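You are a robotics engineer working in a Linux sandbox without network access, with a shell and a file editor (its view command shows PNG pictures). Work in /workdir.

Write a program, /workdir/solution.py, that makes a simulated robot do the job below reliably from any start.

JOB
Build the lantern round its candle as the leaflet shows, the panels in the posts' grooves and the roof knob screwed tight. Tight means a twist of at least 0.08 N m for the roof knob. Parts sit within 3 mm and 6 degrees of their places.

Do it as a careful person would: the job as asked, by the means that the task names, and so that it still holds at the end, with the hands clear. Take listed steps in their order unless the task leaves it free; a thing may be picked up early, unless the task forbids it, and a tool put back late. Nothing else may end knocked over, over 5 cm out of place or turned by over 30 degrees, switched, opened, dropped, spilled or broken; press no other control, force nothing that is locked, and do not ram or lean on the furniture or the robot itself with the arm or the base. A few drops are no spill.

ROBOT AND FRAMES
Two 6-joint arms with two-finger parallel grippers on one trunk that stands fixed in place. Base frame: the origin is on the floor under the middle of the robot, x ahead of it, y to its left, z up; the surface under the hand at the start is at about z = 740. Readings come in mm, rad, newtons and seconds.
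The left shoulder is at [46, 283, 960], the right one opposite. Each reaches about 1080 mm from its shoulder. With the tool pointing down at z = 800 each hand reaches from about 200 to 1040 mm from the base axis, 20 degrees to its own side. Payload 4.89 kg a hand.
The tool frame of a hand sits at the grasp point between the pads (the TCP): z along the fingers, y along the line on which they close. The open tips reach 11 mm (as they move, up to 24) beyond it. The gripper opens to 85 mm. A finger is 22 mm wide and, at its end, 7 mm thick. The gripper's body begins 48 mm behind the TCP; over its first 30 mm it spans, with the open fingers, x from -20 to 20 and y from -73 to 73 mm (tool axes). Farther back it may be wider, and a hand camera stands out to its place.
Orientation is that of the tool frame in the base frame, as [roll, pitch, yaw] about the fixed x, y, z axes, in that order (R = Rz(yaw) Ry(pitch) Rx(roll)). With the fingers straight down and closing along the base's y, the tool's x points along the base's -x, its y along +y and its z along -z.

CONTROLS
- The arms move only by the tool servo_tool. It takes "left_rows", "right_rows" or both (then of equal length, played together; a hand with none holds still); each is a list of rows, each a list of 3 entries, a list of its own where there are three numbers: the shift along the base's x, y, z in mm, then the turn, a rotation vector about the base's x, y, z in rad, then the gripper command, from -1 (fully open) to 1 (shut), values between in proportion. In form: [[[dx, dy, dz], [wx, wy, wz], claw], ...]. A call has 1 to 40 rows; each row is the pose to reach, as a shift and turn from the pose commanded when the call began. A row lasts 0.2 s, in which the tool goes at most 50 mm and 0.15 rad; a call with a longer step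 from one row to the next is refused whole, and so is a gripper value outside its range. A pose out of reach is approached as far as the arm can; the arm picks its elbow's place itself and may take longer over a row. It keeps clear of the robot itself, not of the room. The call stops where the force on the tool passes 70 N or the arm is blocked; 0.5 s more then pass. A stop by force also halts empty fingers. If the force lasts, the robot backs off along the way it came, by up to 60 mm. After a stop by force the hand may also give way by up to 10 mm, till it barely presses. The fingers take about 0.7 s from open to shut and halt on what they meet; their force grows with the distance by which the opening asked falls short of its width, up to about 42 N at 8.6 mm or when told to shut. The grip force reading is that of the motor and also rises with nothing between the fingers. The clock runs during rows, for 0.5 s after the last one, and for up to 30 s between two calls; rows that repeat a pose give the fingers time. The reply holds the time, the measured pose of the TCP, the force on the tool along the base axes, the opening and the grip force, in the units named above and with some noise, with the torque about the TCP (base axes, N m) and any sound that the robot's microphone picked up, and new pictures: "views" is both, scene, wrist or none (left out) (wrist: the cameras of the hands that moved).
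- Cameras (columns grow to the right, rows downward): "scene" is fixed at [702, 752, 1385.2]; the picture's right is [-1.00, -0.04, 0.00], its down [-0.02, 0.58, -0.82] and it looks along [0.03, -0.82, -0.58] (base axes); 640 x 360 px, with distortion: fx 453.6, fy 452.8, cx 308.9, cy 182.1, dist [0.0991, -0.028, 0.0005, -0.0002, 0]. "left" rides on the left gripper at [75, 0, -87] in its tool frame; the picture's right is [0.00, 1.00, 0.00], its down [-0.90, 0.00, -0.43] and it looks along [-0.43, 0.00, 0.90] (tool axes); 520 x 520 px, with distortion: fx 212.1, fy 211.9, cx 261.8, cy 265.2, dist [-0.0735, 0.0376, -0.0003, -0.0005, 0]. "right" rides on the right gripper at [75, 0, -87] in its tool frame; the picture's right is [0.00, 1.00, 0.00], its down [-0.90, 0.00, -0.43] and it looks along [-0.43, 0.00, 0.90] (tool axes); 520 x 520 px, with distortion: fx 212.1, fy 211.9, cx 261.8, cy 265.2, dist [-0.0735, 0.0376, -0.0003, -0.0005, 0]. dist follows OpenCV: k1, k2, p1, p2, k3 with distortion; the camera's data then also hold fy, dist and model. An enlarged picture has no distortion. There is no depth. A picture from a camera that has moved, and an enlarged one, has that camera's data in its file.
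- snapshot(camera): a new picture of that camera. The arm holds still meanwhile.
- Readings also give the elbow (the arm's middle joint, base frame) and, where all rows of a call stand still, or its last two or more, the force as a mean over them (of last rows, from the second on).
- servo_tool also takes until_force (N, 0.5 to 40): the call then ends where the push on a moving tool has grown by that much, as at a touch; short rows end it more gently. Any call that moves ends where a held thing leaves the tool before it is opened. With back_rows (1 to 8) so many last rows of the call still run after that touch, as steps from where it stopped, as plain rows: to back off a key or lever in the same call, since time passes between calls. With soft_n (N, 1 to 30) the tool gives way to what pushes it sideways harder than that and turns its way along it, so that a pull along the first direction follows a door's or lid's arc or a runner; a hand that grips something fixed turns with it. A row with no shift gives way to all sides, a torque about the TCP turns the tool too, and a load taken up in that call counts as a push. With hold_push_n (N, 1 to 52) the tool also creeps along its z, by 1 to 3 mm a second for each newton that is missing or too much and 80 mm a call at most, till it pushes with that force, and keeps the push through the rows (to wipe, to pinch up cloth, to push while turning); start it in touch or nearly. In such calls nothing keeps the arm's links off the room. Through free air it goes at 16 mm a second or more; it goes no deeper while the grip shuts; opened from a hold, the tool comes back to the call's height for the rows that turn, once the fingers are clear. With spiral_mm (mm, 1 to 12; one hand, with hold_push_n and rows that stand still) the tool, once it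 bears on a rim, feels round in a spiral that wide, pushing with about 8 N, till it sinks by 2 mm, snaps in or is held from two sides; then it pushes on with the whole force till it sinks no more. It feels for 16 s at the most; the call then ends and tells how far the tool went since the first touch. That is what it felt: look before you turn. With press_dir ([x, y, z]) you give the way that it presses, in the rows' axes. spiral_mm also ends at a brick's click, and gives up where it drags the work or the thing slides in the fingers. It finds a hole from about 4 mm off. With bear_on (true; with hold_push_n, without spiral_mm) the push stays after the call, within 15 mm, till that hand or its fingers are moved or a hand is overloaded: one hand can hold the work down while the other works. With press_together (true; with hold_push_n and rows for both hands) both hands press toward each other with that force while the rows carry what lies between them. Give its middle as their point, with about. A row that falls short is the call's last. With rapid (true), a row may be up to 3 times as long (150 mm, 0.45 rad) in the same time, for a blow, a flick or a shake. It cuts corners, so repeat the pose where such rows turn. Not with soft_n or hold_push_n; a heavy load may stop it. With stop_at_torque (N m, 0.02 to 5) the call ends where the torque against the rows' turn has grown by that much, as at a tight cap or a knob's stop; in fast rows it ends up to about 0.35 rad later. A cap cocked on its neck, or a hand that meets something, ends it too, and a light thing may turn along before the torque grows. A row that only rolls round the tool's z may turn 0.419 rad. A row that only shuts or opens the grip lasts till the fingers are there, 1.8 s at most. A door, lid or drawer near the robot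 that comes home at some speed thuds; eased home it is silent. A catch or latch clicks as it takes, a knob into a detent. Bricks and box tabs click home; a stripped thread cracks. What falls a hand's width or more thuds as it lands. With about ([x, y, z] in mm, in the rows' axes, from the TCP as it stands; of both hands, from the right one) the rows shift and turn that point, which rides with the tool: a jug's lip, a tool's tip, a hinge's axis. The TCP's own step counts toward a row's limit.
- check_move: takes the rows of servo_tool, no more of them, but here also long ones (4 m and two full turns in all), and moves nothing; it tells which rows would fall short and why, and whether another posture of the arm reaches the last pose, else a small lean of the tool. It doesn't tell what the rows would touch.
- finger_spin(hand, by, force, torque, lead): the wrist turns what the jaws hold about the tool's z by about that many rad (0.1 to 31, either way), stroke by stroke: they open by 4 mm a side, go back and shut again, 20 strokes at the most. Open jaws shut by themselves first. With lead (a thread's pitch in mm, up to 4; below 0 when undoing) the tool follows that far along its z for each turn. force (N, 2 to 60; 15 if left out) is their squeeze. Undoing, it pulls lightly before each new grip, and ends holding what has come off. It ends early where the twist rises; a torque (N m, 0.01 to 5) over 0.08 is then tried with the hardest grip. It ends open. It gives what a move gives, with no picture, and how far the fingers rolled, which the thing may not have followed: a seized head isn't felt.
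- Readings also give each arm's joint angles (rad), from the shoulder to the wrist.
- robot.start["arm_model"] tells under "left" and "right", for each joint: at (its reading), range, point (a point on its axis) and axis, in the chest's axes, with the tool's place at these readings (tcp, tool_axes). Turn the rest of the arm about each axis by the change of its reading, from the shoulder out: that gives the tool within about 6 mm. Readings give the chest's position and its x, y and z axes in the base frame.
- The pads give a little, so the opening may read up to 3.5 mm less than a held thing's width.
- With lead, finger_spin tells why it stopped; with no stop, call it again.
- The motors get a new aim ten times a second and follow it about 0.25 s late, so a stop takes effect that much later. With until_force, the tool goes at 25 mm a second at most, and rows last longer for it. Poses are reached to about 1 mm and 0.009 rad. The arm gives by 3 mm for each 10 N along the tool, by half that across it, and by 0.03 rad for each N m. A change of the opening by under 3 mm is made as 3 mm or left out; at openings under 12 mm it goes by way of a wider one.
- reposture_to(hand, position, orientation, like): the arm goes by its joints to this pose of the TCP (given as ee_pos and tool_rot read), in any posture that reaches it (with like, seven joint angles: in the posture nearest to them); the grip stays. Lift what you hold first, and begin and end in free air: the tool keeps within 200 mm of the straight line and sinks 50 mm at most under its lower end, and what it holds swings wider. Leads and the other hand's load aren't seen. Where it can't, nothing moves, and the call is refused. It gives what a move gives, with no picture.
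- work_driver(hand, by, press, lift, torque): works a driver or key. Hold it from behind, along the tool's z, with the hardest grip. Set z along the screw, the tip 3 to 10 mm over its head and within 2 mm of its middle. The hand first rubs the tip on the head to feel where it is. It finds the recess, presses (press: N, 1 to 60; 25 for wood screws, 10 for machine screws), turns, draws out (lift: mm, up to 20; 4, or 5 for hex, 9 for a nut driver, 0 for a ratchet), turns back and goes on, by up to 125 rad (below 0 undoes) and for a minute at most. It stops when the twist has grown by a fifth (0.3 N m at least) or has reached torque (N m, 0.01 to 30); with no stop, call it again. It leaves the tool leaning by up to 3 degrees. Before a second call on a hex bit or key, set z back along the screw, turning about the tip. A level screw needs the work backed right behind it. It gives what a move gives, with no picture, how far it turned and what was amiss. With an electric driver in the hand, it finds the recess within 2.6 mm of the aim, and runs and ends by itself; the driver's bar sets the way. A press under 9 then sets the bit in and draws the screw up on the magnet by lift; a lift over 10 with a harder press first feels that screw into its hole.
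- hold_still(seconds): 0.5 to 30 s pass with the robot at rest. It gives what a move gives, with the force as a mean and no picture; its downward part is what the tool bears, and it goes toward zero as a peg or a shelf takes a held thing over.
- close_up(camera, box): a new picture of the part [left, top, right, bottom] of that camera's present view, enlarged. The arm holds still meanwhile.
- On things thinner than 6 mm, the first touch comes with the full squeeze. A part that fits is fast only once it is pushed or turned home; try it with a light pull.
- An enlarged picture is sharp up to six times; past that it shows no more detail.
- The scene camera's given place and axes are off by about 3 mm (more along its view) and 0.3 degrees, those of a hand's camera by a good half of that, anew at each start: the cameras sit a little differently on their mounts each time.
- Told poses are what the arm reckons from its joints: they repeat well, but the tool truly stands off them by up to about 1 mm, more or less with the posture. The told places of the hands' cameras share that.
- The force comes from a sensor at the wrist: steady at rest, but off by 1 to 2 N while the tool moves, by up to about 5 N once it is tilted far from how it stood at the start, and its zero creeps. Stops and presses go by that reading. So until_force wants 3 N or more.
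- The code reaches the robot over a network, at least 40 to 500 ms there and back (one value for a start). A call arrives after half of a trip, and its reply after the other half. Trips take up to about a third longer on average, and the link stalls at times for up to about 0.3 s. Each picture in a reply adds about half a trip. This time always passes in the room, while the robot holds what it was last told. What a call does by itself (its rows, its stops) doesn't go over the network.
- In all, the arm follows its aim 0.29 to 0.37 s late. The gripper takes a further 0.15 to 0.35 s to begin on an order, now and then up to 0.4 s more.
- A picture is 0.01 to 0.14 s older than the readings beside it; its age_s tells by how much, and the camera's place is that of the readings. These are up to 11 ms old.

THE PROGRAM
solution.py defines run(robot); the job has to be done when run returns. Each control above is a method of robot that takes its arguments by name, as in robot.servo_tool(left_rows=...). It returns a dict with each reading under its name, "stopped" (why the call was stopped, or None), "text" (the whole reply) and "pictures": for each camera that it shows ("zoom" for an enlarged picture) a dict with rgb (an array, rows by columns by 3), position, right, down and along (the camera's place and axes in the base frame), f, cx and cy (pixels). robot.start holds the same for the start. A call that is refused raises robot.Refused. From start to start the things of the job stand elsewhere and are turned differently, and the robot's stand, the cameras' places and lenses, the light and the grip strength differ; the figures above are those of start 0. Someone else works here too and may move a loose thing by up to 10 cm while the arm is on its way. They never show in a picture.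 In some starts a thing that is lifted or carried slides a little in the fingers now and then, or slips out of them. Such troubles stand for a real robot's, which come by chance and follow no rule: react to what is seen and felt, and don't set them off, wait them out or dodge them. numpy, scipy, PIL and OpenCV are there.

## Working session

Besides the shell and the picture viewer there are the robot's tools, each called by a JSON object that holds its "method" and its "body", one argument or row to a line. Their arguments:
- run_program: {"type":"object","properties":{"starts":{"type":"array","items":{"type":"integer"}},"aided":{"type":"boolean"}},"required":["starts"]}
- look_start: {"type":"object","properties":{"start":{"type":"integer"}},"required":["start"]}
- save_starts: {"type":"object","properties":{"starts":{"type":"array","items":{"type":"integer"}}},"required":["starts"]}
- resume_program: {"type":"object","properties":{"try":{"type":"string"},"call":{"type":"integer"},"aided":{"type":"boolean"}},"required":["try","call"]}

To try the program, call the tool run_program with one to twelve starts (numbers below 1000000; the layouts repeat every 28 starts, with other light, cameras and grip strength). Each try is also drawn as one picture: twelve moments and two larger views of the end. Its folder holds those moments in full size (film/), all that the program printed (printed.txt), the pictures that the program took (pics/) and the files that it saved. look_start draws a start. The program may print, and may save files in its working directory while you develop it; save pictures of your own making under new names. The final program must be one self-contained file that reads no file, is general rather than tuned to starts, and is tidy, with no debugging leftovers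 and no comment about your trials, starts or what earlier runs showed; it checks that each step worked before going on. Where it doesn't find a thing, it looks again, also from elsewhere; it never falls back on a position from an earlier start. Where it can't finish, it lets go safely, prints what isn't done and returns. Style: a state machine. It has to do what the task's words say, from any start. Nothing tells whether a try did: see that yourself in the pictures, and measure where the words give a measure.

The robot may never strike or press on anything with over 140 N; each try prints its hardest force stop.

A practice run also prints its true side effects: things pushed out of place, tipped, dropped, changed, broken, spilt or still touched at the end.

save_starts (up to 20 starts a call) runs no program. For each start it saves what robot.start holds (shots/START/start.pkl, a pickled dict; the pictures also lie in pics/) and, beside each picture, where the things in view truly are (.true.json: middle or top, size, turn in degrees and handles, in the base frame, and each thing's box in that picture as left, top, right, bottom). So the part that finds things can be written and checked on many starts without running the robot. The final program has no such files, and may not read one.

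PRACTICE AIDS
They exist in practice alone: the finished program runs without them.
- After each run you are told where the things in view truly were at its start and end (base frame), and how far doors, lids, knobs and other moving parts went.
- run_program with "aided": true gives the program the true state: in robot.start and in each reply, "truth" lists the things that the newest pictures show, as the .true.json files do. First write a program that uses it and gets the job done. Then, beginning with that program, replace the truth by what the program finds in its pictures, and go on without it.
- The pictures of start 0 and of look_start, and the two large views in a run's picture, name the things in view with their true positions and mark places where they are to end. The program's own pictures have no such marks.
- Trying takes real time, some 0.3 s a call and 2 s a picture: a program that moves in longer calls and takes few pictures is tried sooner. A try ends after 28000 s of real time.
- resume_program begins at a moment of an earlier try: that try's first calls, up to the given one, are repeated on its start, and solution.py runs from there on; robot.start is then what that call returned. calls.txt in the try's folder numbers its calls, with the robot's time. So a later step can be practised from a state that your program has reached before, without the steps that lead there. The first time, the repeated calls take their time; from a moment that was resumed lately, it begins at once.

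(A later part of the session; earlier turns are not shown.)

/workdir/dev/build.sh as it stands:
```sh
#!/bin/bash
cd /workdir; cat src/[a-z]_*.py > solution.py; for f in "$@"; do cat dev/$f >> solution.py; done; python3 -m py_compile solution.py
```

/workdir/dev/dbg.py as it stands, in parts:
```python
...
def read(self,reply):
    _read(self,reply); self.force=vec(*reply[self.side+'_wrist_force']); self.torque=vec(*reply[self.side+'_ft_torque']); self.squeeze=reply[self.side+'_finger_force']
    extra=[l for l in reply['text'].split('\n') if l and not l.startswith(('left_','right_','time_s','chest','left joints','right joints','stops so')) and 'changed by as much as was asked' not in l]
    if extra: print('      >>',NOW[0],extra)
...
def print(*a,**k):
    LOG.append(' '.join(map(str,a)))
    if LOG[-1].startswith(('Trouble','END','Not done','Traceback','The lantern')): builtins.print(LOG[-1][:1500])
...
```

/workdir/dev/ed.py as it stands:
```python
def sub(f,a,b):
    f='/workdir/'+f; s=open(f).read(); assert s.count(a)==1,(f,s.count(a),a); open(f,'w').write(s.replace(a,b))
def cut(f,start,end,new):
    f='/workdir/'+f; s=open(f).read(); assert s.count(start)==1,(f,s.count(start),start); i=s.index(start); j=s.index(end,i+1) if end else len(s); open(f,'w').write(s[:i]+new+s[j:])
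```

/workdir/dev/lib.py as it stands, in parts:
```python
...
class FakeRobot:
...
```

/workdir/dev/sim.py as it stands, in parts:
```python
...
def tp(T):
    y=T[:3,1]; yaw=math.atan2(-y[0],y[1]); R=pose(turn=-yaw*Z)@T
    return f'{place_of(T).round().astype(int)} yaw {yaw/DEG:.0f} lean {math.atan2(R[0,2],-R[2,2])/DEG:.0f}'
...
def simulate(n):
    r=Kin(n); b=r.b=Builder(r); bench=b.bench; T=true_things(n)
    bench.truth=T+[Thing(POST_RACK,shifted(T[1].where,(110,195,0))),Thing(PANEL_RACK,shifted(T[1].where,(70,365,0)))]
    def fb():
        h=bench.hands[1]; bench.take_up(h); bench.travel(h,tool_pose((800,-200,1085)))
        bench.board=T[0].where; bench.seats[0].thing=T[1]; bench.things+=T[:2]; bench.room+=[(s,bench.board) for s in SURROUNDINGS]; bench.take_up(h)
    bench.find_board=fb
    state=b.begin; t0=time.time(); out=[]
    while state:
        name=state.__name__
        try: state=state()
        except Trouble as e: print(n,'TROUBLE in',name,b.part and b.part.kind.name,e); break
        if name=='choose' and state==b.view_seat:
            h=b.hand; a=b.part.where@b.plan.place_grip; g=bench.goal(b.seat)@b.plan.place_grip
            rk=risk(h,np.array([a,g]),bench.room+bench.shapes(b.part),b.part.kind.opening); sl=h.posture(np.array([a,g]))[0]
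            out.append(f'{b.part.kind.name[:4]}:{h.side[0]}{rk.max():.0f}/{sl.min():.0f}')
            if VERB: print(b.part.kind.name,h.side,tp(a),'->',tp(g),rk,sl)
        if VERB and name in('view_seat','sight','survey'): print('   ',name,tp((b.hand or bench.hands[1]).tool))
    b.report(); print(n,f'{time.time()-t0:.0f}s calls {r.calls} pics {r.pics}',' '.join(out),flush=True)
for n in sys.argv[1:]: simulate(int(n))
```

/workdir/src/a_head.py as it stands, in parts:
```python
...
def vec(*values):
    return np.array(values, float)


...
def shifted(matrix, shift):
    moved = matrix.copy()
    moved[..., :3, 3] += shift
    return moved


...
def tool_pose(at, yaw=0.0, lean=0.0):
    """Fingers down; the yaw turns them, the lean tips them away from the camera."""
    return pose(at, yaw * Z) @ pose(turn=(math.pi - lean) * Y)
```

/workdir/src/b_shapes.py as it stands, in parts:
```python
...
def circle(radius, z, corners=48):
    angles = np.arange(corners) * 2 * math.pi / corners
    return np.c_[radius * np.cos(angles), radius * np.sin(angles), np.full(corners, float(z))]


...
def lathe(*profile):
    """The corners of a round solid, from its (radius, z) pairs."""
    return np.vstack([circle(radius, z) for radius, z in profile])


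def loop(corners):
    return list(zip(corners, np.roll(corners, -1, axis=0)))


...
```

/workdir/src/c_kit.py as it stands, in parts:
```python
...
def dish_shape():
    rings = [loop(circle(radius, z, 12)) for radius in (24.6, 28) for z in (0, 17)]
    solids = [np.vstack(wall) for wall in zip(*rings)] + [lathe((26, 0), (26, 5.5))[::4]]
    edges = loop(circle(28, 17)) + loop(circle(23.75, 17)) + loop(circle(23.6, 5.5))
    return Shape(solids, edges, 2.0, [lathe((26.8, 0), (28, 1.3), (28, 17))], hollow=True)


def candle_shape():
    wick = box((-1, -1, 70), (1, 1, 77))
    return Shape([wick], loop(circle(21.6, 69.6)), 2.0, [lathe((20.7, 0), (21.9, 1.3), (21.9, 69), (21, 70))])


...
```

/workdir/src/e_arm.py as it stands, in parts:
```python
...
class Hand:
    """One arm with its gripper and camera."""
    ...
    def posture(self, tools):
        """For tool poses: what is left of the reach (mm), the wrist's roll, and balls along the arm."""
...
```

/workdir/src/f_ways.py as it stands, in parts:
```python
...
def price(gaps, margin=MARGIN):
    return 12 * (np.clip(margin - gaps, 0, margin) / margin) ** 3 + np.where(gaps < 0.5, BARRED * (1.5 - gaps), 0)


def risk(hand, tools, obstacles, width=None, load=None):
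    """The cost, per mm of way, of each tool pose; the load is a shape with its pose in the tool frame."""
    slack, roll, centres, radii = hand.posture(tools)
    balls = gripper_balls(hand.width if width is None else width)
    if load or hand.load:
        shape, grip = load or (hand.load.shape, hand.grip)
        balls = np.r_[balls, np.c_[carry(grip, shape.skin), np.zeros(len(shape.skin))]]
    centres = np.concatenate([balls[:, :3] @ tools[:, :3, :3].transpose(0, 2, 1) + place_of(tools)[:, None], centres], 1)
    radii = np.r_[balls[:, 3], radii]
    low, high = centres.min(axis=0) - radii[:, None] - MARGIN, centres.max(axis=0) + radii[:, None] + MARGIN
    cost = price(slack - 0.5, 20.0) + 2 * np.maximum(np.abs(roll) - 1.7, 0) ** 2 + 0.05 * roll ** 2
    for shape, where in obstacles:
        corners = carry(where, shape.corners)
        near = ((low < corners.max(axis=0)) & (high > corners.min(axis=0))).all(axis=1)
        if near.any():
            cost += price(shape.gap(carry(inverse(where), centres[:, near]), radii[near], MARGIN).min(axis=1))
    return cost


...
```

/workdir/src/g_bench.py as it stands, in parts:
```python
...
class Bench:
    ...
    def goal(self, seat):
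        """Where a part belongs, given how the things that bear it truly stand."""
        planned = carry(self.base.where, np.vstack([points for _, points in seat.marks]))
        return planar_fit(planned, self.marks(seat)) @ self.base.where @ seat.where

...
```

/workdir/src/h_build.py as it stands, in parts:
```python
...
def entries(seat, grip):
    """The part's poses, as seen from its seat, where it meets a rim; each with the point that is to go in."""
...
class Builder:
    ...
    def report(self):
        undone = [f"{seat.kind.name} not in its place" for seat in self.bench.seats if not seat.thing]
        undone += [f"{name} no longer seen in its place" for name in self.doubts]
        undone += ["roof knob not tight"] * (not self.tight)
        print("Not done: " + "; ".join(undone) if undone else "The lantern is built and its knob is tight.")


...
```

```bash
cd /workdir/dev; python3 - <<'E'
from ed import *
sub('src/c_kit.py','for radius in (24.6, 28)','for radius in (23.4, 28)')
sub('src/c_kit.py','loop(circle(23.6, 5.5))','loop(circle(22.6, 5.5))')
sub('src/c_kit.py','lathe((20.7, 0), (21.9, 1.3), (21.9, 69)','lathe((21.4, 0), (21.9, 0.6), (21.9, 69)')
s=open('sim.py').read()
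s=s.replace("sl=h.posture(np.array([a,g]))[0]","sl=h.posture(np.array([a,g,shifted(bench.goal(b.seat),3*Z)@entries(b.seat,b.plan.place_grip)[0][0]@b.plan.place_grip]))[0]")
s=s.replace("{rk.max():.0f}/{sl.min():.0f}')","{rk.max():.0f}/{sl.min():.0f}'+(f\"L{tp(g).split()[-1]}\" if abs(int(tp(g).split()[-1]))>20 else '')+'T'*int(b.plan.tip.any()))")
s=s.replace("b.report(); print","print").replace("{time.time()-t0:.0f}s calls {r.calls} pics {r.pics}","").replace("name[:4]}:","name[:2]}:")
open('sim.py','w').write(s)
E
(python3 sim.py $(seq 0 13) > /tmp/a.txt 2>&1 &) ; python3 sim.py $(seq 14 27) > /tmp/b.txt 2>&1; sleep 20; cat /tmp/a.txt /tmp/b.txt
```

```text
0  di:r7/108 ca:r0/141 po:r2/38 po:l0/42 po:l0/26 po:l0/36 pa:l1/18L30 pa:l1/27 pa:l1/52 pa:l0/33 to:l8/107 ro:r0/123 do:r7/59 kn:r10/67
1  di:r7/80 ca:r0/99 po:r2/38 po:l0/42 po:l0/26 po:l0/36 pa:l1/18L30 pa:l1/26 pa:l1/51 pa:l0/33 to:l8/107 ro:r0/123 do:r7/68 kn:r10/67
2  di:r7/79 ca:r0/110 po:r2/38 po:l0/41 po:l0/26 po:l0/36 pa:l1/18L30 pa:l1/26 pa:l1/51 pa:l0/33 to:l8/107 ro:r0/123 do:r7/50 kn:r10/66
3  di:r7/18 ca:r0/80 po:l2/26L38 po:l0/17 po:l2/24 po:l0/47 pa:l1/16L-30 pa:l1/18 pa:l1/33 pa:l8/3T to:l8/89 ro:r0/58 do:r7/47 kn:r10/4
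4  di:r7/80 ca:r0/118 po:r2/38 po:l0/42 po:l0/26 po:l0/36 pa:l1/18L30 pa:l1/27 pa:l1/51 pa:l0/33 to:l8/107 ro:r0/123 do:r7/68 kn:r10/67
5  di:r6/31 ca:r0/107 po:l2/34 po:l0/80 po:l0/44 po:l0/68 pa:l1/13 pa:l1/43 pa:l1/52 pa:l0/87 to:l8/154 ro:l0/76 do:r7/22 kn:r10/21
6  di:r7/26 ca:r0/107 po:l2/35 po:l0/80 po:l0/44 po:l0/68 pa:l1/14 pa:l1/44 pa:l1/52 pa:l0/87 to:l8/154 ro:l0/76 do:r7/22 kn:r10/21
7  di:r7/32 ca:r0/103 po:r2/35 po:r0/22 po:r2/36 po:l0/23 pa:r1/29 pa:r2/13L30T pa:l1/36 pa:l0/34 to:l8/50 ro:r0/162 do:r7/104 kn:r10/103
8  di:r7/80 ca:r0/98 po:r2/38 po:l0/41 po:l0/26 po:l0/36 pa:l1/18L30 pa:l1/26 pa:l1/51 pa:l0/33 to:l8/107 ro:r0/123 do:r7/68 kn:r10/66
9  di:r7/80 ca:r0/158 po:r2/38 po:l0/42 po:l0/26 po:l0/36 pa:l1/18L30 pa:l1/27 pa:l1/52 pa:l0/33 to:l8/107 ro:r0/123 do:r7/68 kn:r10/67
10  di:r6/13 ca:r0/107 po:l2/35 po:l0/80 po:l0/44 po:l0/68 pa:l1/14 pa:l1/43 pa:l1/52 pa:l0/87 to:l8/154 ro:l0/76 do:r7/22 kn:r10/21
11  di:r7/75 ca:r0/107 po:l2/35 po:l0/80 po:l0/44 po:l0/68 pa:l1/14 pa:l1/44 pa:l1/52 pa:l0/87 to:l8/154 ro:l0/76 do:r7/62 kn:r10/21
12  di:r7/103 ca:r0/158 po:r2/38 po:l0/41 po:l0/26 po:l0/36 pa:l1/18L30 pa:l1/26 pa:l1/51 pa:l0/33 to:l8/107 ro:r0/123 do:r7/42 kn:r10/67
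13  di:r7/75 ca:r0/106 po:l2/34 po:l0/80 po:l0/44 po:l0/68 pa:l1/13 pa:l1/43 pa:l1/52 pa:l0/87 to:l8/154 ro:l0/76 do:r7/22 kn:r10/21
14  di:r7/18 ca:r0/106 po:l2/34 po:l0/80 po:l0/44 po:l0/68 pa:l1/13 pa:l1/43 pa:l1/52 pa:l0/87 to:l8/154 ro:l0/76 do:r7/22 kn:r10/21
15  di:r7/57 ca:r0/90 po:l2/26L38 po:l0/17 po:l2/24 po:l0/47 pa:l1/16L-30 pa:l1/18 pa:l1/33 pa:l8/3T to:l8/89 ro:r0/58 do:r7/47 kn:r10/4
16  di:r7/81 ca:r0/139 po:r2/38 po:l0/42 po:l0/26 po:l0/36 pa:l1/18L30 pa:l1/27 pa:l1/52 pa:l0/33 to:l8/107 ro:r0/123 do:r7/68 kn:r10/67
17  di:r7/37 ca:r0/85 po:l2/35 po:l0/80 po:l0/44 po:l0/68 pa:l1/14 pa:l1/43 pa:l1/52 pa:l0/87 to:l8/154 ro:l0/76 do:r7/22 kn:r10/21
18  di:r7/80 ca:r0/132 po:r2/38 po:l0/42 po:l0/26 po:l0/36 pa:l1/18L30 pa:l1/27 pa:l1/51 pa:l0/33 to:l8/107 ro:r0/123 do:r7/68 kn:r10/67
19  di:r6/30 ca:r0/102 po:l2/35 po:l0/80 po:l0/44 po:l0/68 pa:l1/14 pa:l1/44 pa:l1/52 pa:l0/87 to:l8/154 ro:l0/76 do:r7/22 kn:r10/21
20  di:r7/123 ca:r0/158 po:r2/38 po:l0/42 po:l0/26 po:l0/36 pa:l1/18L30 pa:l1/27 pa:l1/52 pa:l0/33 to:l8/107 ro:r0/123 do:r7/68 kn:r10/67
21  di:r7/99 ca:r0/110 po:r2/35 po:r0/22 po:r2/36 po:l0/23 pa:r1/29 pa:r2/13L30T pa:l1/36 pa:l0/34 to:l8/50 ro:r0/162 do:r7/104 kn:r10/103
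22  di:r7/92 ca:r0/130 po:l2/26 po:l0/53 po:l0/101 po:l0/85 pa:l1/15 pa:l1/17 pa:l1/32 pa:l0/61 to:l8/132 ro:l0/41 do:r7/46 kn:r10/45
23  di:r7/80 ca:r0/158 po:r2/38 po:l0/42 po:l0/26 po:l0/36 pa:l1/18L30 pa:l1/26 pa:l1/51 pa:l0/33 to:l8/107 ro:r0/123 do:r7/40 kn:r10/67
24  di:r7/99 ca:r0/176 po:r2/35 po:r0/22 po:r2/36 po:l0/23 pa:r1/29 pa:r2/13L30T pa:l1/36 pa:l0/34 to:l8/50 ro:r0/162 do:r7/74 kn:r10/103
25  di:r6/17 ca:r0/199 po:r2/35 po:r0/22 po:r2/36 po:l0/23 pa:r1/29 pa:r2/13L30T pa:l1/36 pa:l0/34 to:l8/50 ro:r0/162 do:r7/104 kn:r10/103
26  di:r7/80 ca:r0/72 po:r2/38 po:l0/42 po:l0/26 po:l0/36 pa:l1/18L30 pa:l1/27 pa:l1/51 pa:l0/33 to:l8/107 ro:r0/123 do:r7/68 kn:r10/67
27  di:r7/80 ca:r0/67 po:r2/38 po:l0/42 po:l0/26 po:l0/36 pa:l1/18L30 pa:l1/27 pa:l1/52 pa:l0/33 to:l8/107 ro:r0/123 do:r7/68 kn:r10/67
```

```bash
cd /workdir/dev; python3 - <<'E'
from lib import *
for n in sorted(map(int,os.listdir('../shots')))[:40:3]:
    r=FakeRobot(n); hs=[Hand(r,s) for s in('left','right')]
    print(n,vec(*r.start['chest position']),hs[0].shoulder,hs[1].shoulder,[h.posture(np.array([tool_pose((825,-15,1020))]))[0] for h in hs],np.array(r.start['chest axes'])[0])
E
grep -h calibrated ../runs/018*/log.txt | cut -c1-140 | head -20
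```

```text
0 [  0.1  -0.1 960.1] [ 60.1 419.9 960.1] [  60.1 -420.1  960.1] [array([-9.6]), array([3.9])] [1. 0. 0.]
3 [  0.1  -0.  959.9] [ 60.1 420.  959.9] [  60.1 -420.   959.9] [array([-9.71]), array([3.87])] [1. 0. 0.]
6 [  0.2   0.1 960.1] [ 60.2 420.1 960.1] [  60.2 -419.9  960.1] [array([-9.61]), array([4.07])] [1. 0. 0.]
9 [  0.1  -0.  960.1] [ 60.1 420.  960.1] [  60.1 -420.   960.1] [array([-9.64]), array([3.94])] [1. 0. 0.]
12 [ -0.    0.1 959.9] [ 60.  420.1 959.9] [  60.  -419.9  959.9] [array([-9.84]), array([3.83])] [1. 0. 0.]
15 [  0.1  -0.  959.8] [ 60.1 420.  959.8] [  60.1 -420.   959.8] [array([-9.75]), array([3.83])] [1. 0. 0.]
18 [  0.1   0.  960. ] [ 60.1 420.  960. ] [  60.1 -420.   960. ] [array([-9.68]), array([3.9])] [1. 0. 0.]
21 [ -0.1   0.1 959.9] [ 59.9 420.1 959.9] [  59.9 -419.9  959.9] [array([-9.93]), array([3.75])] [1. 0. 0.]
24 [ -0.1   0.1 960. ] [ 59.9 420.1 960. ] [  59.9 -419.9  960. ] [array([-9.89]), array([3.78])] [1. 0. 0.]
27 [  0.   -0.2 960.2] [ 60.  419.8 960.2] [  60.  -420.2  960.2] [array([-9.59]), array([3.81])] [1. 0. 0.]
  calibrated right [-1.17  1.39 -2.72] [-0.   -0.02 -0.  ] [0.  0.  0.6] [775.43 -64.79 749.  ] y-0.0 t[0. 0.]
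  calibrated left [ 1.53 -0.48  2.87] [-0.01  0.1   0.07] [-0.   -0.   -0.28] [774.   -64.45 749.  ] y-0.2 t[0. 0.]
  calibrated right [ 0.49 -0.46 -0.37] [-0.08  0.05 -0.03] [-0.   -0.   -0.05] [ 775.42 -165.29  749.  ] y-0.1 t[0. 0.]
  calibrated left [-0.03 -0.15  1.86] [-0.07  0.08  0.03] [0.   0.   1.52] [ 773.33 -165.02  749.  ] y-0.0 t[0. 0.]
  calibrated right [-0.72 -1.44 -1.21] [-0.06 -0.    0.11] [0.   0.   0.27] [774.33 -65.06 749.  ] y0.0 t[0. 0.]
  calibrated left [ 0.84 -0.2  -2.55] [-0.02  0.1   0.06] [0.  0.  1.1] [774.96 -66.34 749.  ] y-0.0 t[0. 0.]
  calibrated right [ 0.08 -0.05  0.47] [-0.11 -0.08 -0.03] [-0.   -0.   -0.37] [774.3   35.31 749.  ] y-0.1 t[0. 0.]
  calibrated left [ 0.62  1.57 -0.68] [-0.06 -0.04  0.01] [0.   0.   0.28] [774.63  33.74 749.  ] y0.0 t[0. 0.]
  calibrated right [ 0.82 -0.81 -1.81] [-0.08  0.01 -0.06] [0.  0.  0.3] [773.71  34.35 749.  ] y0.0 t[0. 0.]
  calibrated left [-2.22  0.69  1.85] [-0.16  0.05  0.01] [0.   0.   0.18] [775.39  34.42 749.  ] y-0.2 t[0. 0.]
  calibrated right [ 0.31 -0.83  1.15] [-0.05 -0.1  -0.  ] [-0.   -0.   -1.11] [774.87  34.65 749.  ] y-0.0 t[0. 0.]
  calibrated left [-1.13 -0.88 -1.67] [0.02 0.04 0.1 ] [-0.   -0.   -0.35] [776.03  35.58 749.  ] y0.0 t[0. 0.]
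  calibrated right [0.58 0.92 0.46] [-0.25 -0.14 -0.03] [-0.   -0.   -0.04] [774.53  34.62 749.  ] y-0.2 t[0. 0.]
  calibrated left [ 0.8  -1.97 -1.97] [0.03 0.06 0.02] [-0.   -0.   -0.03] [774.76  33.42 749.  ] y-0.1 t[0. 0.]
  calibrated right [-0.54 -2.17 -0.34] [-0.05  0.13 -0.01] [-0.  -0.  -0.5] [774.41  35.7  749.  ] y0.1 t[0. 0.]
  calibrated left [-1.35  0.39 -0.9 ] [-0.06  0.14  0.09] [0.   0.   0.08] [774.64  34.29 749.  ] y0.0 t[0. 0.]
  calibrated right [-0.55  0.22  1.48] [0.03 0.02 0.05] [-0.   -0.   -1.28] [ 775.91 -164.94  749.  ] y-0.0 t[0. 0.]
  calibrated left [-0.75  0.15 -1.57] [-0.09  0.1  -0.03] [-0.   -0.   -0.03] [ 775.09 -162.94  749.  ] y0.0 t[0. 0.]
  calibrated right [-0.32  0.6  -1.28] [-0.09  0.13  0.09] [-0.   -0.   -1.06] [775.43 -65.28 749.  ] y0.1 t[0. 0.]
  calibrated left [-0.55 -1.97 -2.39] [-0.04 -0.    0.  ] [0.   0.   0.78] [775.22 -64.77 749.  ] y-0.1 t[0. 0.]
```

```bash
cd /workdir/dev; python3 - <<'E'
from ed import *
sub('src/f_ways.py','price(slack - 0.5, 20.0)','price(slack + 2, 23.0)')
E
./build.sh dbg.py
```

```text
(no output)
```

{"method": "run_program", "body": {
  "starts": [59,71,78,77,80,61,62,73,83,56],
  "aided": true
}}

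```text
start 59: the program ran to its end; ended at 1938 s after 1146 calls; force stops 0; side effects: none; picture: runs/019_start59/film.png
truly, at the start (base frame, mm): candle dish middle [930.0, -165.0, 757.0], turned -90.0 degrees; pillar candle middle [930.0, -255.0, 787.0], turned -90.0 degrees; corner post middle [902.0, 213.0, 823.0], turned -90.0 degrees; crossed panel middle [820.0, 350.0, 810.0], turned -90.0 degrees; corner post middle [902.0, 147.0, 823.0], turned -180.0 degrees; crossed panel middle [870.0, 350.0, 810.0], turned -90.0 degrees; corner post middle [968.0, 213.0, 823.0], turned 0.0 degrees; crossed panel middle [920.0, 350.0, 810.0], turned -90.0 degrees; corner post middle [968.0, 147.0, 823.0], turned -90.0 degrees; crossed panel middle [970.0, 350.0, 810.0], turned -90.0 degrees; top frame middle [768.0, 177.0, 758.0], turned -90.0 degrees; lantern roof middle [775.0, -205.0, 792.0], turned -90.0 degrees; cupola dome middle [906.0, -351.0, 756.0], turned 81.0 degrees; roof knob middle [832.0, -426.0, 762.0], turned -154.0 degrees; lantern base middle [825.0, -15.0, 764.0], turned -90.0 degrees
truly, at the end (base frame, mm): candle dish middle [851.0, -50.0, 781.0], turned -12.0 degrees; pillar candle middle [794.0, -54.0, 801.0], turned -15.0 degrees; corner post middle [795.0, 11.0, 831.0], turned -93.0 degrees; crossed panel middle [867.0, -47.0, 816.0], turned -69.0 degrees; corner post middle [905.0, -114.0, 831.0], turned 87.0 degrees; crossed panel middle [846.0, -111.0, 837.0], turned 177.0 degrees; corner post middle [787.0, -107.0, 832.0], turned -4.0 degrees; crossed panel middle [855.0, 16.0, 836.0], turned -173.0 degrees; corner post middle [912.0, 4.0, 831.0], turned 177.0 degrees; crossed panel middle [790.0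, -47.0, 880.0], turned -94.0 degrees; top frame middle [768.0, 177.0, 758.0], turned -90.0 degrees; lantern roof middle [775.0, -206.0, 792.0], turned -91.0 degrees; cupola dome middle [906.0, -351.0, 756.0], turned 81.0 degrees; roof knob middle [832.0, -426.0, 762.0], turned -154.0 degrees
Trouble: the lantern is not as it was left
Not done: panel not in its place; top frame not in its place; roof not in its place; dome not in its place; knob not in its place; roof knob not tight
END 1146 calls 350 pics t1938 r3083 built 10

start 71: the program ran to its end; ended at 2410 s after 903 calls; force stops 0; side effects: none; picture: runs/019_start71/film.png
truly, at the start (base frame, mm): candle dish middle [676.0, -26.0, 757.0], turned -162.0 degrees; pillar candle middle [900.0, -273.0, 787.0], turned -76.0 degrees; corner post middle [902.0, 213.0, 823.0], turned -90.0 degrees; crossed panel middle [820.0, 350.0, 810.0], turned -90.0 degrees; corner post middle [902.0, 147.0, 823.0], turned -180.0 degrees; crossed panel middle [870.0, 350.0, 810.0], turned -90.0 degrees; corner post middle [968.0, 213.0, 823.0], turned 0.0 degrees; crossed panel middle [920.0, 350.0, 810.0], turned -90.0 degrees; corner post middle [968.0, 147.0, 823.0], turned -90.0 degrees; crossed panel middle [970.0, 350.0, 810.0], turned -90.0 degrees; top frame middle [768.0, 177.0, 758.0], turned -90.0 degrees; lantern roof middle [775.0, -205.0, 792.0], turned -90.0 degrees; cupola dome middle [959.0, -371.0, 756.0], turned 34.0 degrees; roof knob middle [878.0, -396.0, 762.0], turned -114.0 degrees
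truly, at the end (base frame, mm): candle dish middle [825.0, -16.0, 781.0], turned -163.0 degrees; pillar candle middle [825.0, -16.0, 816.0], turned -77.0 degrees; corner post middle [767.0, 42.0, 831.0], turned -91.0 degrees; crossed panel middle [883.0, -16.0, 836.0], turned -90.0 degrees; corner post middle [882.0, -75.0, 831.0], turned 89.0 degrees; crossed panel middle [825.0, 42.0, 836.0], turned 179.0 degrees; corner post middle [766.0, -74.0, 831.0], turned -1.0 degrees; crossed panel middle [767.0, -15.0, 836.0], turned 90.0 degrees; corner post middle [883.0, 41.0, 831.0], turned 180.0 degrees; crossed panel middle [824.0, -74.0, 836.0], turned -1.0 degrees; top frame middle [825.0, -16.0, 904.0], turned -91.0 degrees; lantern roof middle [814.0, -22.0, 956.0], turned -90.0 degrees; cupola dome middle [814.0, -22.0, 982.0], turned 34.0 degrees; roof knob middle [879.0, -397.0, 762.0], turned -110.0 degrees
Trouble: the knob does not go in
Trouble: the knob does not go in
Trouble: the lantern is not as it was left
Trouble: the lantern is not as it was left
Trouble: the lantern is not as it was left
Trouble: the lantern is not as it was left
Trouble: the lantern is not as it was left
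Trouble: the lantern is not as it was left
Not done: knob not in its place; roof knob not tight
END 903 calls 292 pics t2410 r3619 built 14

start 78: the program ran to its end; ended at 1218 s after 679 calls; force stops 0; side effects: none; picture: runs/019_start78/film.png
truly, at the start (base frame, mm): candle dish middle [873.0, -234.0, 757.0], turned -134.0 degrees; pillar candle middle [886.0, -321.0, 787.0], turned -21.0 degrees; corner post middle [852.0, 213.0, 823.0], turned -90.0 degrees; crossed panel middle [770.0, 350.0, 810.0], turned -90.0 degrees; corner post middle [852.0, 147.0, 823.0], turned -180.0 degrees; crossed panel middle [820.0, 350.0, 810.0], turned -90.0 degrees; corner post middle [918.0, 213.0, 823.0], turned 0.0 degrees; crossed panel middle [870.0, 350.0, 810.0], turned -90.0 degrees; corner post middle [918.0, 147.0, 823.0], turned -90.0 degrees; crossed panel middle [920.0, 350.0, 810.0], turned -90.0 degrees; top frame middle [718.0, 177.0, 758.0], turned -90.0 degrees; lantern roof middle [725.0, -205.0, 792.0], turned -90.0 degrees; cupola dome middle [721.0, -411.0, 756.0], turned -109.0 degrees; roof knob middle [890.0, -400.0, 762.0], turned 170.0 degrees; lantern work board middle [785.0, -15.0, 754.0], turned -90.0 degrees; lantern base middle [775.0, -15.0, 764.0], turned -90.0 degrees
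truly, at the end (base frame, mm): candle dish middle [773.0, -13.0, 781.0], turned -53.0 degrees; pillar candle middle [773.0, -13.0, 816.0], turned -21.0 degrees; corner post middle [716.0, -73.0, 831.0], turned 1.0 degrees; crossed panel middle [775.0, -72.0, 836.0], turned -179.0 degrees; corner post middle [830.0, 45.0, 831.0], turned -179.0 degrees; crossed panel middle [715.0, -15.0, 836.0], turned 91.0 degrees; corner post middle [832.0, -71.0, 831.0], turned 91.0 degrees; crossed panel middle [772.0, 44.0, 836.0], turned -179.0 degrees; corner post middle [714.0, 43.0, 831.0], turned -89.0 degrees; crossed panel middle [831.0, -13.0, 836.0], turned 91.0 degrees; top frame middle [773.0, -13.0, 904.0], turned -89.0 degrees; lantern roof middle [774.0, -13.0, 948.0], turned -88.0 degrees; cupola dome middle [774.0, -13.0, 974.0], turned -88.0 degrees; roof knob middle [774.0, -13.0, 994.0], turned 87.0 degrees
Trouble: the knob does not go in
Trouble: the knob does not go in
The lantern is built and its knob is tight.
END 679 calls 210 pics t1218 r1930 built 15

start 77: the program ran to its end; ended at 1015 s after 461 calls; force stops 0; side effects: none; picture: runs/019_start77/film.png
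truly, at the start (base frame, mm): candle dish middle [880.0, -315.0, 757.0], turned -90.0 degrees; pillar candle middle [897.0, -576.0, 787.0], turned -38.0 degrees; corner post middle [852.0, 63.0, 823.0], turned -90.0 degrees; crossed panel middle [770.0, 200.0, 810.0], turned -90.0 degrees; corner post middle [852.0, -3.0, 823.0], turned -180.0 degrees; crossed panel middle [820.0, 200.0, 810.0], turned -90.0 degrees; corner post middle [918.0, 63.0, 823.0], turned 0.0 degrees; crossed panel middle [870.0, 200.0, 810.0], turned -90.0 degrees; corner post middle [918.0, -3.0, 823.0], turned -90.0 degrees; crossed panel middle [920.0, 200.0, 810.0], turned -90.0 degrees; top frame middle [718.0, 27.0, 758.0], turned -90.0 degrees; lantern roof middle [725.0, -355.0, 792.0], turned -90.0 degrees; cupola dome middle [705.0, -477.0, 756.0], turned 89.0 degrees; roof knob middle [797.0, -566.0, 762.0], turned 84.0 degrees; lantern base middle [775.0, -165.0, 764.0], turned -90.0 degrees
truly, at the end (base frame, mm): candle dish middle [775.0, -165.0, 781.0], turned -90.0 degrees; pillar candle middle [775.0, -165.0, 816.0], turned 42.0 degrees; corner post middle [833.0, -107.0, 831.0], turned -180.0 degrees; crossed panel middle [833.0, -165.0, 836.0], turned -90.0 degrees; corner post middle [833.0, -223.0, 831.0], turned 90.0 degrees; crossed panel middle [775.0, -223.0, 836.0], turned -180.0 degrees; corner post middle [717.0, -107.0, 831.0], turned -90.0 degrees; crossed panel middle [717.0, -165.0, 836.0], turned -90.0 degrees; corner post middle [717.0, -223.0, 831.0], turned 0.0 degrees; crossed panel middle [775.0, -107.0, 836.0], turned 0.0 degrees; top frame middle [775.0, -165.0, 904.0], turned -90.0 degrees; lantern roof middle [775.0, -165.0, 948.0],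 turned -89.0 degrees; cupola dome middle [774.0, -165.0, 974.0], turned 129.0 degrees; roof knob middle [775.0, -165.0, 994.0], turned 40.0 degrees
The lantern is built and its knob is tight.
END 461 calls 147 pics t1014 r1432 built 15

start 80: the program ran to its end; ended at 1928 s after 1150 calls; force stops 1, the hardest at 93 N; side effects: none; picture: runs/019_start80/film.png
truly, at the start (base frame, mm): candle dish middle [880.0, -315.0, 757.0], turned -90.0 degrees; pillar candle middle [846.0, -421.0, 787.0], turned 152.0 degrees; corner post middle [852.0, 63.0, 823.0], turned -90.0 degrees; crossed panel middle [770.0, 200.0, 810.0], turned -90.0 degrees; corner post middle [852.0, -3.0, 823.0], turned -180.0 degrees; crossed panel middle [820.0, 200.0, 810.0], turned -90.0 degrees; corner post middle [918.0, 63.0, 823.0], turned 0.0 degrees; crossed panel middle [870.0, 200.0, 810.0], turned -90.0 degrees; corner post middle [918.0, -3.0, 823.0], turned -90.0 degrees; crossed panel middle [920.0, 200.0, 810.0], turned -90.0 degrees; top frame middle [718.0, 27.0, 758.0], turned -90.0 degrees; lantern roof middle [723.0, -400.0, 792.0], turned -91.0 degrees; cupola dome middle [905.0, -523.0, 756.0], turned -60.0 degrees; roof knob middle [739.0, -576.0, 762.0], turned -154.0 degrees; lantern work board middle [785.0, -165.0, 754.0], turned -90.0 degrees; lantern base middle [775.0, -165.0, 764.0], turned -90.0 degrees
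truly, at the end (base frame, mm): candle dish middle [776.0, -161.0, 781.0], turned -89.0 degrees; pillar candle middle [776.0, -161.0, 816.0], turned 154.0 degrees; corner post middle [834.0, -104.0, 831.0], turned 180.0 degrees; crossed panel middle [834.0, -162.0, 836.0], turned -90.0 degrees; corner post middle [833.0, -220.0, 831.0], turned 90.0 degrees; crossed panel middle [775.0, -219.0, 836.0], turned 180.0 degrees; corner post middle [718.0, -103.0, 831.0], turned -90.0 degrees; crossed panel middle [717.0, -161.0, 836.0], turned -90.0 degrees; corner post middle [717.0, -219.0, 831.0], turned 0.0 degrees; crossed panel middle [776.0, -103.0, 836.0], turned 0.0 degrees; top frame middle [776.0, -161.0, 904.0], turned -90.0 degrees; lantern roof middle [758.0, -372.0, 780.0], turned 101.0 degrees; cupola dome middle [771.0, -451.0, 756.0], turned 48.0 degrees; roof knob middle [816.0, -144.0, 792.0], turned -77.0 degrees; lantern base middle [775.0, -161.0, 764.0], turned -90.0 degrees; lantern work board middle [785.0, -165.0, 754.0], turned -90.0 degrees
Trouble: the knob does not go in
Trouble: the knob does not go in
Trouble: the knob does not go in
Trouble: the knob does not go in
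Trouble: the knob does not go in
Trouble: the knob does not go in
Trouble: the right hand was held up on its way
Trouble: the knob cannot be made out in the fingers
Trouble: the right hand finds no way
Not done: knob not in its place; roof knob not tight
END 1150 calls 340 pics t1928 r3208 built 14

start 61: the program ran to its end; ended at 1134 s after 547 calls; force stops 0; side effects: none; picture: runs/019_start61/film.png
truly, at the start (base frame, mm): candle dish middle [975.0, -311.0, 754.0], turned 62.0 degrees; pillar candle middle [718.0, -319.0, 787.0], turned 11.0 degrees; corner post middle [852.0, 263.0, 823.0], turned -90.0 degrees; crossed panel middle [770.0, 400.0, 810.0], turned -90.0 degrees; corner post middle [852.0, 197.0, 823.0], turned 180.0 degrees; crossed panel middle [820.0, 400.0, 810.0], turned -90.0 degrees; corner post middle [918.0, 263.0, 823.0], turned 0.0 degrees; crossed panel middle [870.0, 400.0, 810.0], turned -90.0 degrees; corner post middle [918.0, 197.0, 823.0], turned -90.0 degrees; crossed panel middle [920.0, 400.0, 810.0], turned -90.0 degrees; top frame middle [718.0, 227.0, 758.0], turned -90.0 degrees; lantern roof middle [725.0, -155.0, 792.0], turned -90.0 degrees; cupola dome middle [841.0, -217.0, 756.0], turned -5.0 degrees; roof knob middle [755.0, -379.0, 762.0], turned -136.0 degrees; lantern base middle [775.0, 35.0, 764.0], turned -90.0 degrees; lantern work board middle [785.0, 35.0, 754.0], turned -90.0 degrees
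truly, at the end (base frame, mm): candle dish middle [776.0, 36.0, 781.0], turned 62.0 degrees; pillar candle middle [776.0, 36.0, 816.0], turned 10.0 degrees; corner post middle [834.0, 94.0, 831.0], turned -180.0 degrees; crossed panel middle [718.0, 36.0, 836.0], turned 90.0 degrees; corner post middle [834.0, -22.0, 831.0], turned 90.0 degrees; crossed panel middle [776.0, -23.0, 836.0], turned -180.0 degrees; corner post middle [718.0, -22.0, 831.0], turned 0.0 degrees; crossed panel middle [776.0, 94.0, 836.0], turned -180.0 degrees; corner post middle [718.0, 94.0, 831.0], turned -90.0 degrees; crossed panel middle [834.0, 36.0, 836.0], turned 90.0 degrees; top frame middle [776.0, 36.0, 904.0], turned -90.0 degrees; lantern roof middle [776.0, 36.0, 948.0], turned -89.0 degrees; cupola dome middle [776.0, 35.0, 974.0], turned -28.0 degrees; roof knob middle [776.0, 36.0, 994.0], turned -177.0 degrees
The lantern is built and its knob is tight.
END 547 calls 176 pics t1134 r1684 built 15

start 62: the program ran to its end; ended at 1065 s after 512 calls; force stops 0; side effects: none; picture: runs/019_start62/film.png
truly, at the start (base frame, mm): candle dish middle [924.0, -171.0, 757.0], turned 127.0 degrees; pillar candle middle [804.0, -276.0, 787.0], turned -65.0 degrees; corner post middle [852.0, 263.0, 823.0], turned -90.0 degrees; crossed panel middle [770.0, 400.0, 810.0], turned -90.0 degrees; corner post middle [852.0, 197.0, 823.0], turned -180.0 degrees; crossed panel middle [820.0, 400.0, 810.0], turned -90.0 degrees; corner post middle [918.0, 263.0, 823.0], turned 0.0 degrees; crossed panel middle [870.0, 400.0, 810.0], turned -90.0 degrees; corner post middle [918.0, 197.0, 823.0], turned -90.0 degrees; crossed panel middle [920.0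, 400.0, 810.0], turned -90.0 degrees; top frame middle [718.0, 227.0, 758.0], turned -90.0 degrees; lantern roof middle [725.0, -155.0, 792.0], turned -90.0 degrees; cupola dome middle [780.0, -376.0, 756.0], turned 52.0 degrees; roof knob middle [935.0, -276.0, 762.0], turned 1.0 degrees; lantern base middle [775.0, 35.0, 764.0], turned -90.0 degrees
truly, at the end (base frame, mm): candle dish middle [776.0, 36.0, 781.0], turned 132.0 degrees; pillar candle middle [776.0, 36.0, 816.0], turned -65.0 degrees; corner post middle [833.0, 93.0, 831.0], turned 180.0 degrees; crossed panel middle [717.0, 35.0, 836.0], turned 90.0 degrees; corner post middle [833.0, -23.0, 831.0], turned 90.0 degrees; crossed panel middle [775.0, -23.0, 836.0], turned -180.0 degrees; corner post middle [717.0, -23.0, 831.0], turned 0.0 degrees; crossed panel middle [775.0, 93.0, 836.0], turned -180.0 degrees; corner post middle [717.0, 93.0, 831.0], turned -90.0 degrees; crossed panel middle [833.0, 35.0, 836.0], turned 90.0 degrees; top frame middle [775.0, 35.0, 904.0], turned -90.0 degrees; lantern roof middle [775.0, 35.0, 948.0], turned -90.0 degrees; cupola dome middle [775.0, 34.0, 974.0], turned 60.0 degrees; roof knob middle [775.0, 35.0, 994.0], turned -115.0 degrees
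Trouble: the roof has left the fingers
Trouble: the dome has left the fingers
The lantern is built and its knob is tight.
END 512 calls 170 pics t1065 r1551 built 15

start 73: the program ran to its end; ended at 1263 s after 584 calls; force stops 7, the hardest at 109 N; side effects: none; picture: runs/019_start73/film.png
truly, at the start (base frame, mm): candle dish middle [916.0, -184.0, 757.0], turned -175.0 degrees; pillar candle middle [926.0, -264.0, 787.0], turned -6.0 degrees; corner post middle [852.0, 263.0, 823.0], turned -90.0 degrees; crossed panel middle [770.0, 400.0, 810.0], turned -90.0 degrees; corner post middle [852.0, 197.0, 823.0], turned -180.0 degrees; crossed panel middle [820.0, 400.0, 810.0], turned -90.0 degrees; corner post middle [918.0, 263.0, 823.0], turned 0.0 degrees; crossed panel middle [870.0, 400.0, 810.0], turned -90.0 degrees; corner post middle [918.0, 197.0, 823.0], turned -90.0 degrees; crossed panel middle [920.0, 400.0, 810.0], turned -90.0 degrees; top frame middle [718.0, 227.0, 758.0], turned -90.0 degrees; lantern roof middle [725.0, -155.0, 792.0], turned -90.0 degrees; cupola dome middle [889.0, -375.0, 756.0], turned -62.0 degrees; roof knob middle [739.0, -292.0, 762.0], turned 85.0 degrees; lantern base middle [775.0, 35.0, 764.0], turned -90.0 degrees
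truly, at the end (base frame, mm): candle dish middle [776.0, 36.0, 781.0], turned -94.0 degrees; pillar candle middle [777.0, 37.0, 816.0], turned -6.0 degrees; corner post middle [717.0, 94.0, 831.0], turned -90.0 degrees; crossed panel middle [717.0, 37.0, 836.0], turned 90.0 degrees; corner post middle [833.0, -22.0, 831.0], turned 90.0 degrees; crossed panel middle [775.0, -22.0, 836.0], turned 180.0 degrees; corner post middle [717.0, -22.0, 831.0], turned 0.0 degrees; crossed panel middle [776.0, 94.0, 836.0], turned 180.0 degrees; corner post middle [834.0, 94.0, 831.0], turned 180.0 degrees; crossed panel middle [833.0, 36.0, 836.0], turned 90.0 degrees; top frame middle [775.0, 36.0, 904.0], turned -90.0 degrees; lantern roof middle [741.0, -290.0, 792.0], turned -168.0 degrees; cupola dome middle [742.0, -290.0, 818.0], turned -112.0 degrees; roof knob middle [741.0, -290.0, 844.0], turned 71.0 degrees
Trouble: the knob does not go in
Trouble: the lantern is not as it was left
Trouble: the right hand was held up on its way
Trouble: the right hand was held up on its way
Trouble: the right hand was held up on its way
Trouble: the right hand was held up on its way
Trouble: the right hand was held up on its way
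Trouble: the right hand was held up on its way
Not done: knob not in its place; roof knob not tight
END 584 calls 184 pics t1263 r2062 built 14

start 83: the program ran to its end; ended at 942 s after 488 calls; force stops 0; side effects: none; picture: runs/019_start83/film.png
truly, at the start (base frame, mm): candle dish middle [880.0, -215.0, 757.0], turned -90.0 degrees; pillar candle middle [944.0, -341.0, 787.0], turned -137.0 degrees; corner post middle [852.0, 163.0, 823.0], turned -90.0 degrees; crossed panel middle [770.0, 300.0, 810.0], turned -90.0 degrees; corner post middle [852.0, 97.0, 823.0], turned -180.0 degrees; crossed panel middle [820.0, 300.0, 810.0], turned -90.0 degrees; corner post middle [918.0, 163.0, 823.0], turned 0.0 degrees; crossed panel middle [870.0, 300.0, 810.0], turned -90.0 degrees; corner post middle [918.0, 97.0, 823.0], turned -90.0 degrees; crossed panel middle [920.0, 300.0, 810.0], turned -90.0 degrees; top frame middle [718.0, 127.0, 758.0], turned -90.0 degrees; lantern roof middle [725.0, -255.0, 792.0], turned -90.0 degrees; cupola dome middle [836.0, -426.0, 756.0], turned 79.0 degrees; roof knob middle [764.0, -360.0, 762.0], turned 156.0 degrees; lantern base middle [775.0, -65.0, 764.0], turned -90.0 degrees; lantern work board middle [785.0, -65.0, 754.0], turned -90.0 degrees
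truly, at the end (base frame, mm): candle dish middle [775.0, -65.0, 781.0], turned -90.0 degrees; pillar candle middle [775.0, -65.0, 816.0], turned -136.0 degrees; corner post middle [833.0, -7.0, 831.0], turned -180.0 degrees; crossed panel middle [775.0, -123.0, 836.0], turned 0.0 degrees; corner post middle [833.0, -123.0, 831.0], turned 90.0 degrees; crossed panel middle [717.0, -65.0, 836.0], turned 90.0 degrees; corner post middle [717.0, -123.0, 831.0], turned -1.0 degrees; crossed panel middle [775.0, -7.0, 836.0], turned -180.0 degrees; corner post middle [717.0, -7.0, 831.0], turned -90.0 degrees; crossed panel middle [833.0, -65.0, 836.0], turned -90.0 degrees; top frame middle [775.0, -65.0, 904.0], turned -90.0 degrees; lantern roof middle [775.0, -66.0, 948.0], turned -89.0 degrees; cupola dome middle [775.0, -66.0, 974.0], turned 100.0 degrees; roof knob middle [775.0, -66.0, 994.0], turned 122.0 degrees
The lantern is built and its knob is tight.
END 488 calls 159 pics t942 r1355 built 15

start 56: the program ran to its end; ended at 2649 s after 932 calls; force stops 0; side effects: none; picture: runs/019_start56/film.png
truly, at the start (base frame, mm): candle dish middle [868.0, -291.0, 757.0], turned -163.0 degrees; pillar candle middle [884.0, -463.0, 787.0], turned 74.0 degrees; corner post middle [852.0, 163.0, 823.0], turned -90.0 degrees; crossed panel middle [770.0, 300.0, 810.0], turned -90.0 degrees; corner post middle [852.0, 97.0, 823.0], turned -180.0 degrees; crossed panel middle [820.0, 300.0, 810.0], turned -90.0 degrees; corner post middle [918.0, 163.0, 823.0], turned 0.0 degrees; crossed panel middle [870.0, 300.0, 810.0], turned -90.0 degrees; corner post middle [918.0, 97.0, 823.0], turned -90.0 degrees; crossed panel middle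 [920.0, 300.0, 810.0], turned -90.0 degrees; top frame middle [718.0, 127.0, 758.0], turned -90.0 degrees; lantern roof middle [725.0, -255.0, 792.0], turned -90.0 degrees; cupola dome middle [925.0, -370.0, 756.0], turned -168.0 degrees; roof knob middle [818.0, -466.0, 762.0], turned -101.0 degrees
truly, at the end (base frame, mm): candle dish middle [790.0, -85.0, 781.0], turned -163.0 degrees; pillar candle middle [791.0, -85.0, 816.0], turned 74.0 degrees; corner post middle [732.0, -143.0, 831.0], turned 0.0 degrees; crossed panel middle [733.0, -85.0, 836.0], turned 90.0 degrees; corner post middle [733.0, -27.0, 831.0], turned -90.0 degrees; crossed panel middle [791.0, -27.0, 836.0], turned -180.0 degrees; corner post middle [849.0, -143.0, 831.0], turned 90.0 degrees; crossed panel middle [791.0, -143.0, 836.0], turned 180.0 degrees; corner post middle [849.0, -27.0, 831.0], turned 180.0 degrees; crossed panel middle [849.0, -85.0, 836.0], turned -90.0 degrees; top frame middle [791.0, -85.0, 904.0], turned -90.0 degrees; lantern roof middle [617.0, 33.0, 795.0], turned 18.0 degrees; cupola dome middle [611.0, 33.0, 820.0], turned -27.0 degrees; roof knob middle [792.0, -85.0, 861.0], turned -47.0 degrees; lantern base middle [790.0, -85.0, 764.0], turned -90.0 degrees; lantern work board middle [785.0, -65.0, 754.0], turned -90.0 degrees
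Trouble: the top frame does not go in
Trouble: the knob does not go in
Trouble: the lantern is not as it was left
Trouble: the lantern is not as it was left
Trouble: the lantern is not as it was left
Trouble: the lantern is not as it was left
Trouble: the lantern is not as it was left
Trouble: the lantern is not as it was left
Trouble: the knob cannot be made out in the fingers
Trouble: the right hand finds no way
Not done: knob not in its place; roof knob not tight
END 932 calls 328 pics t2649 r4041 built 14
```

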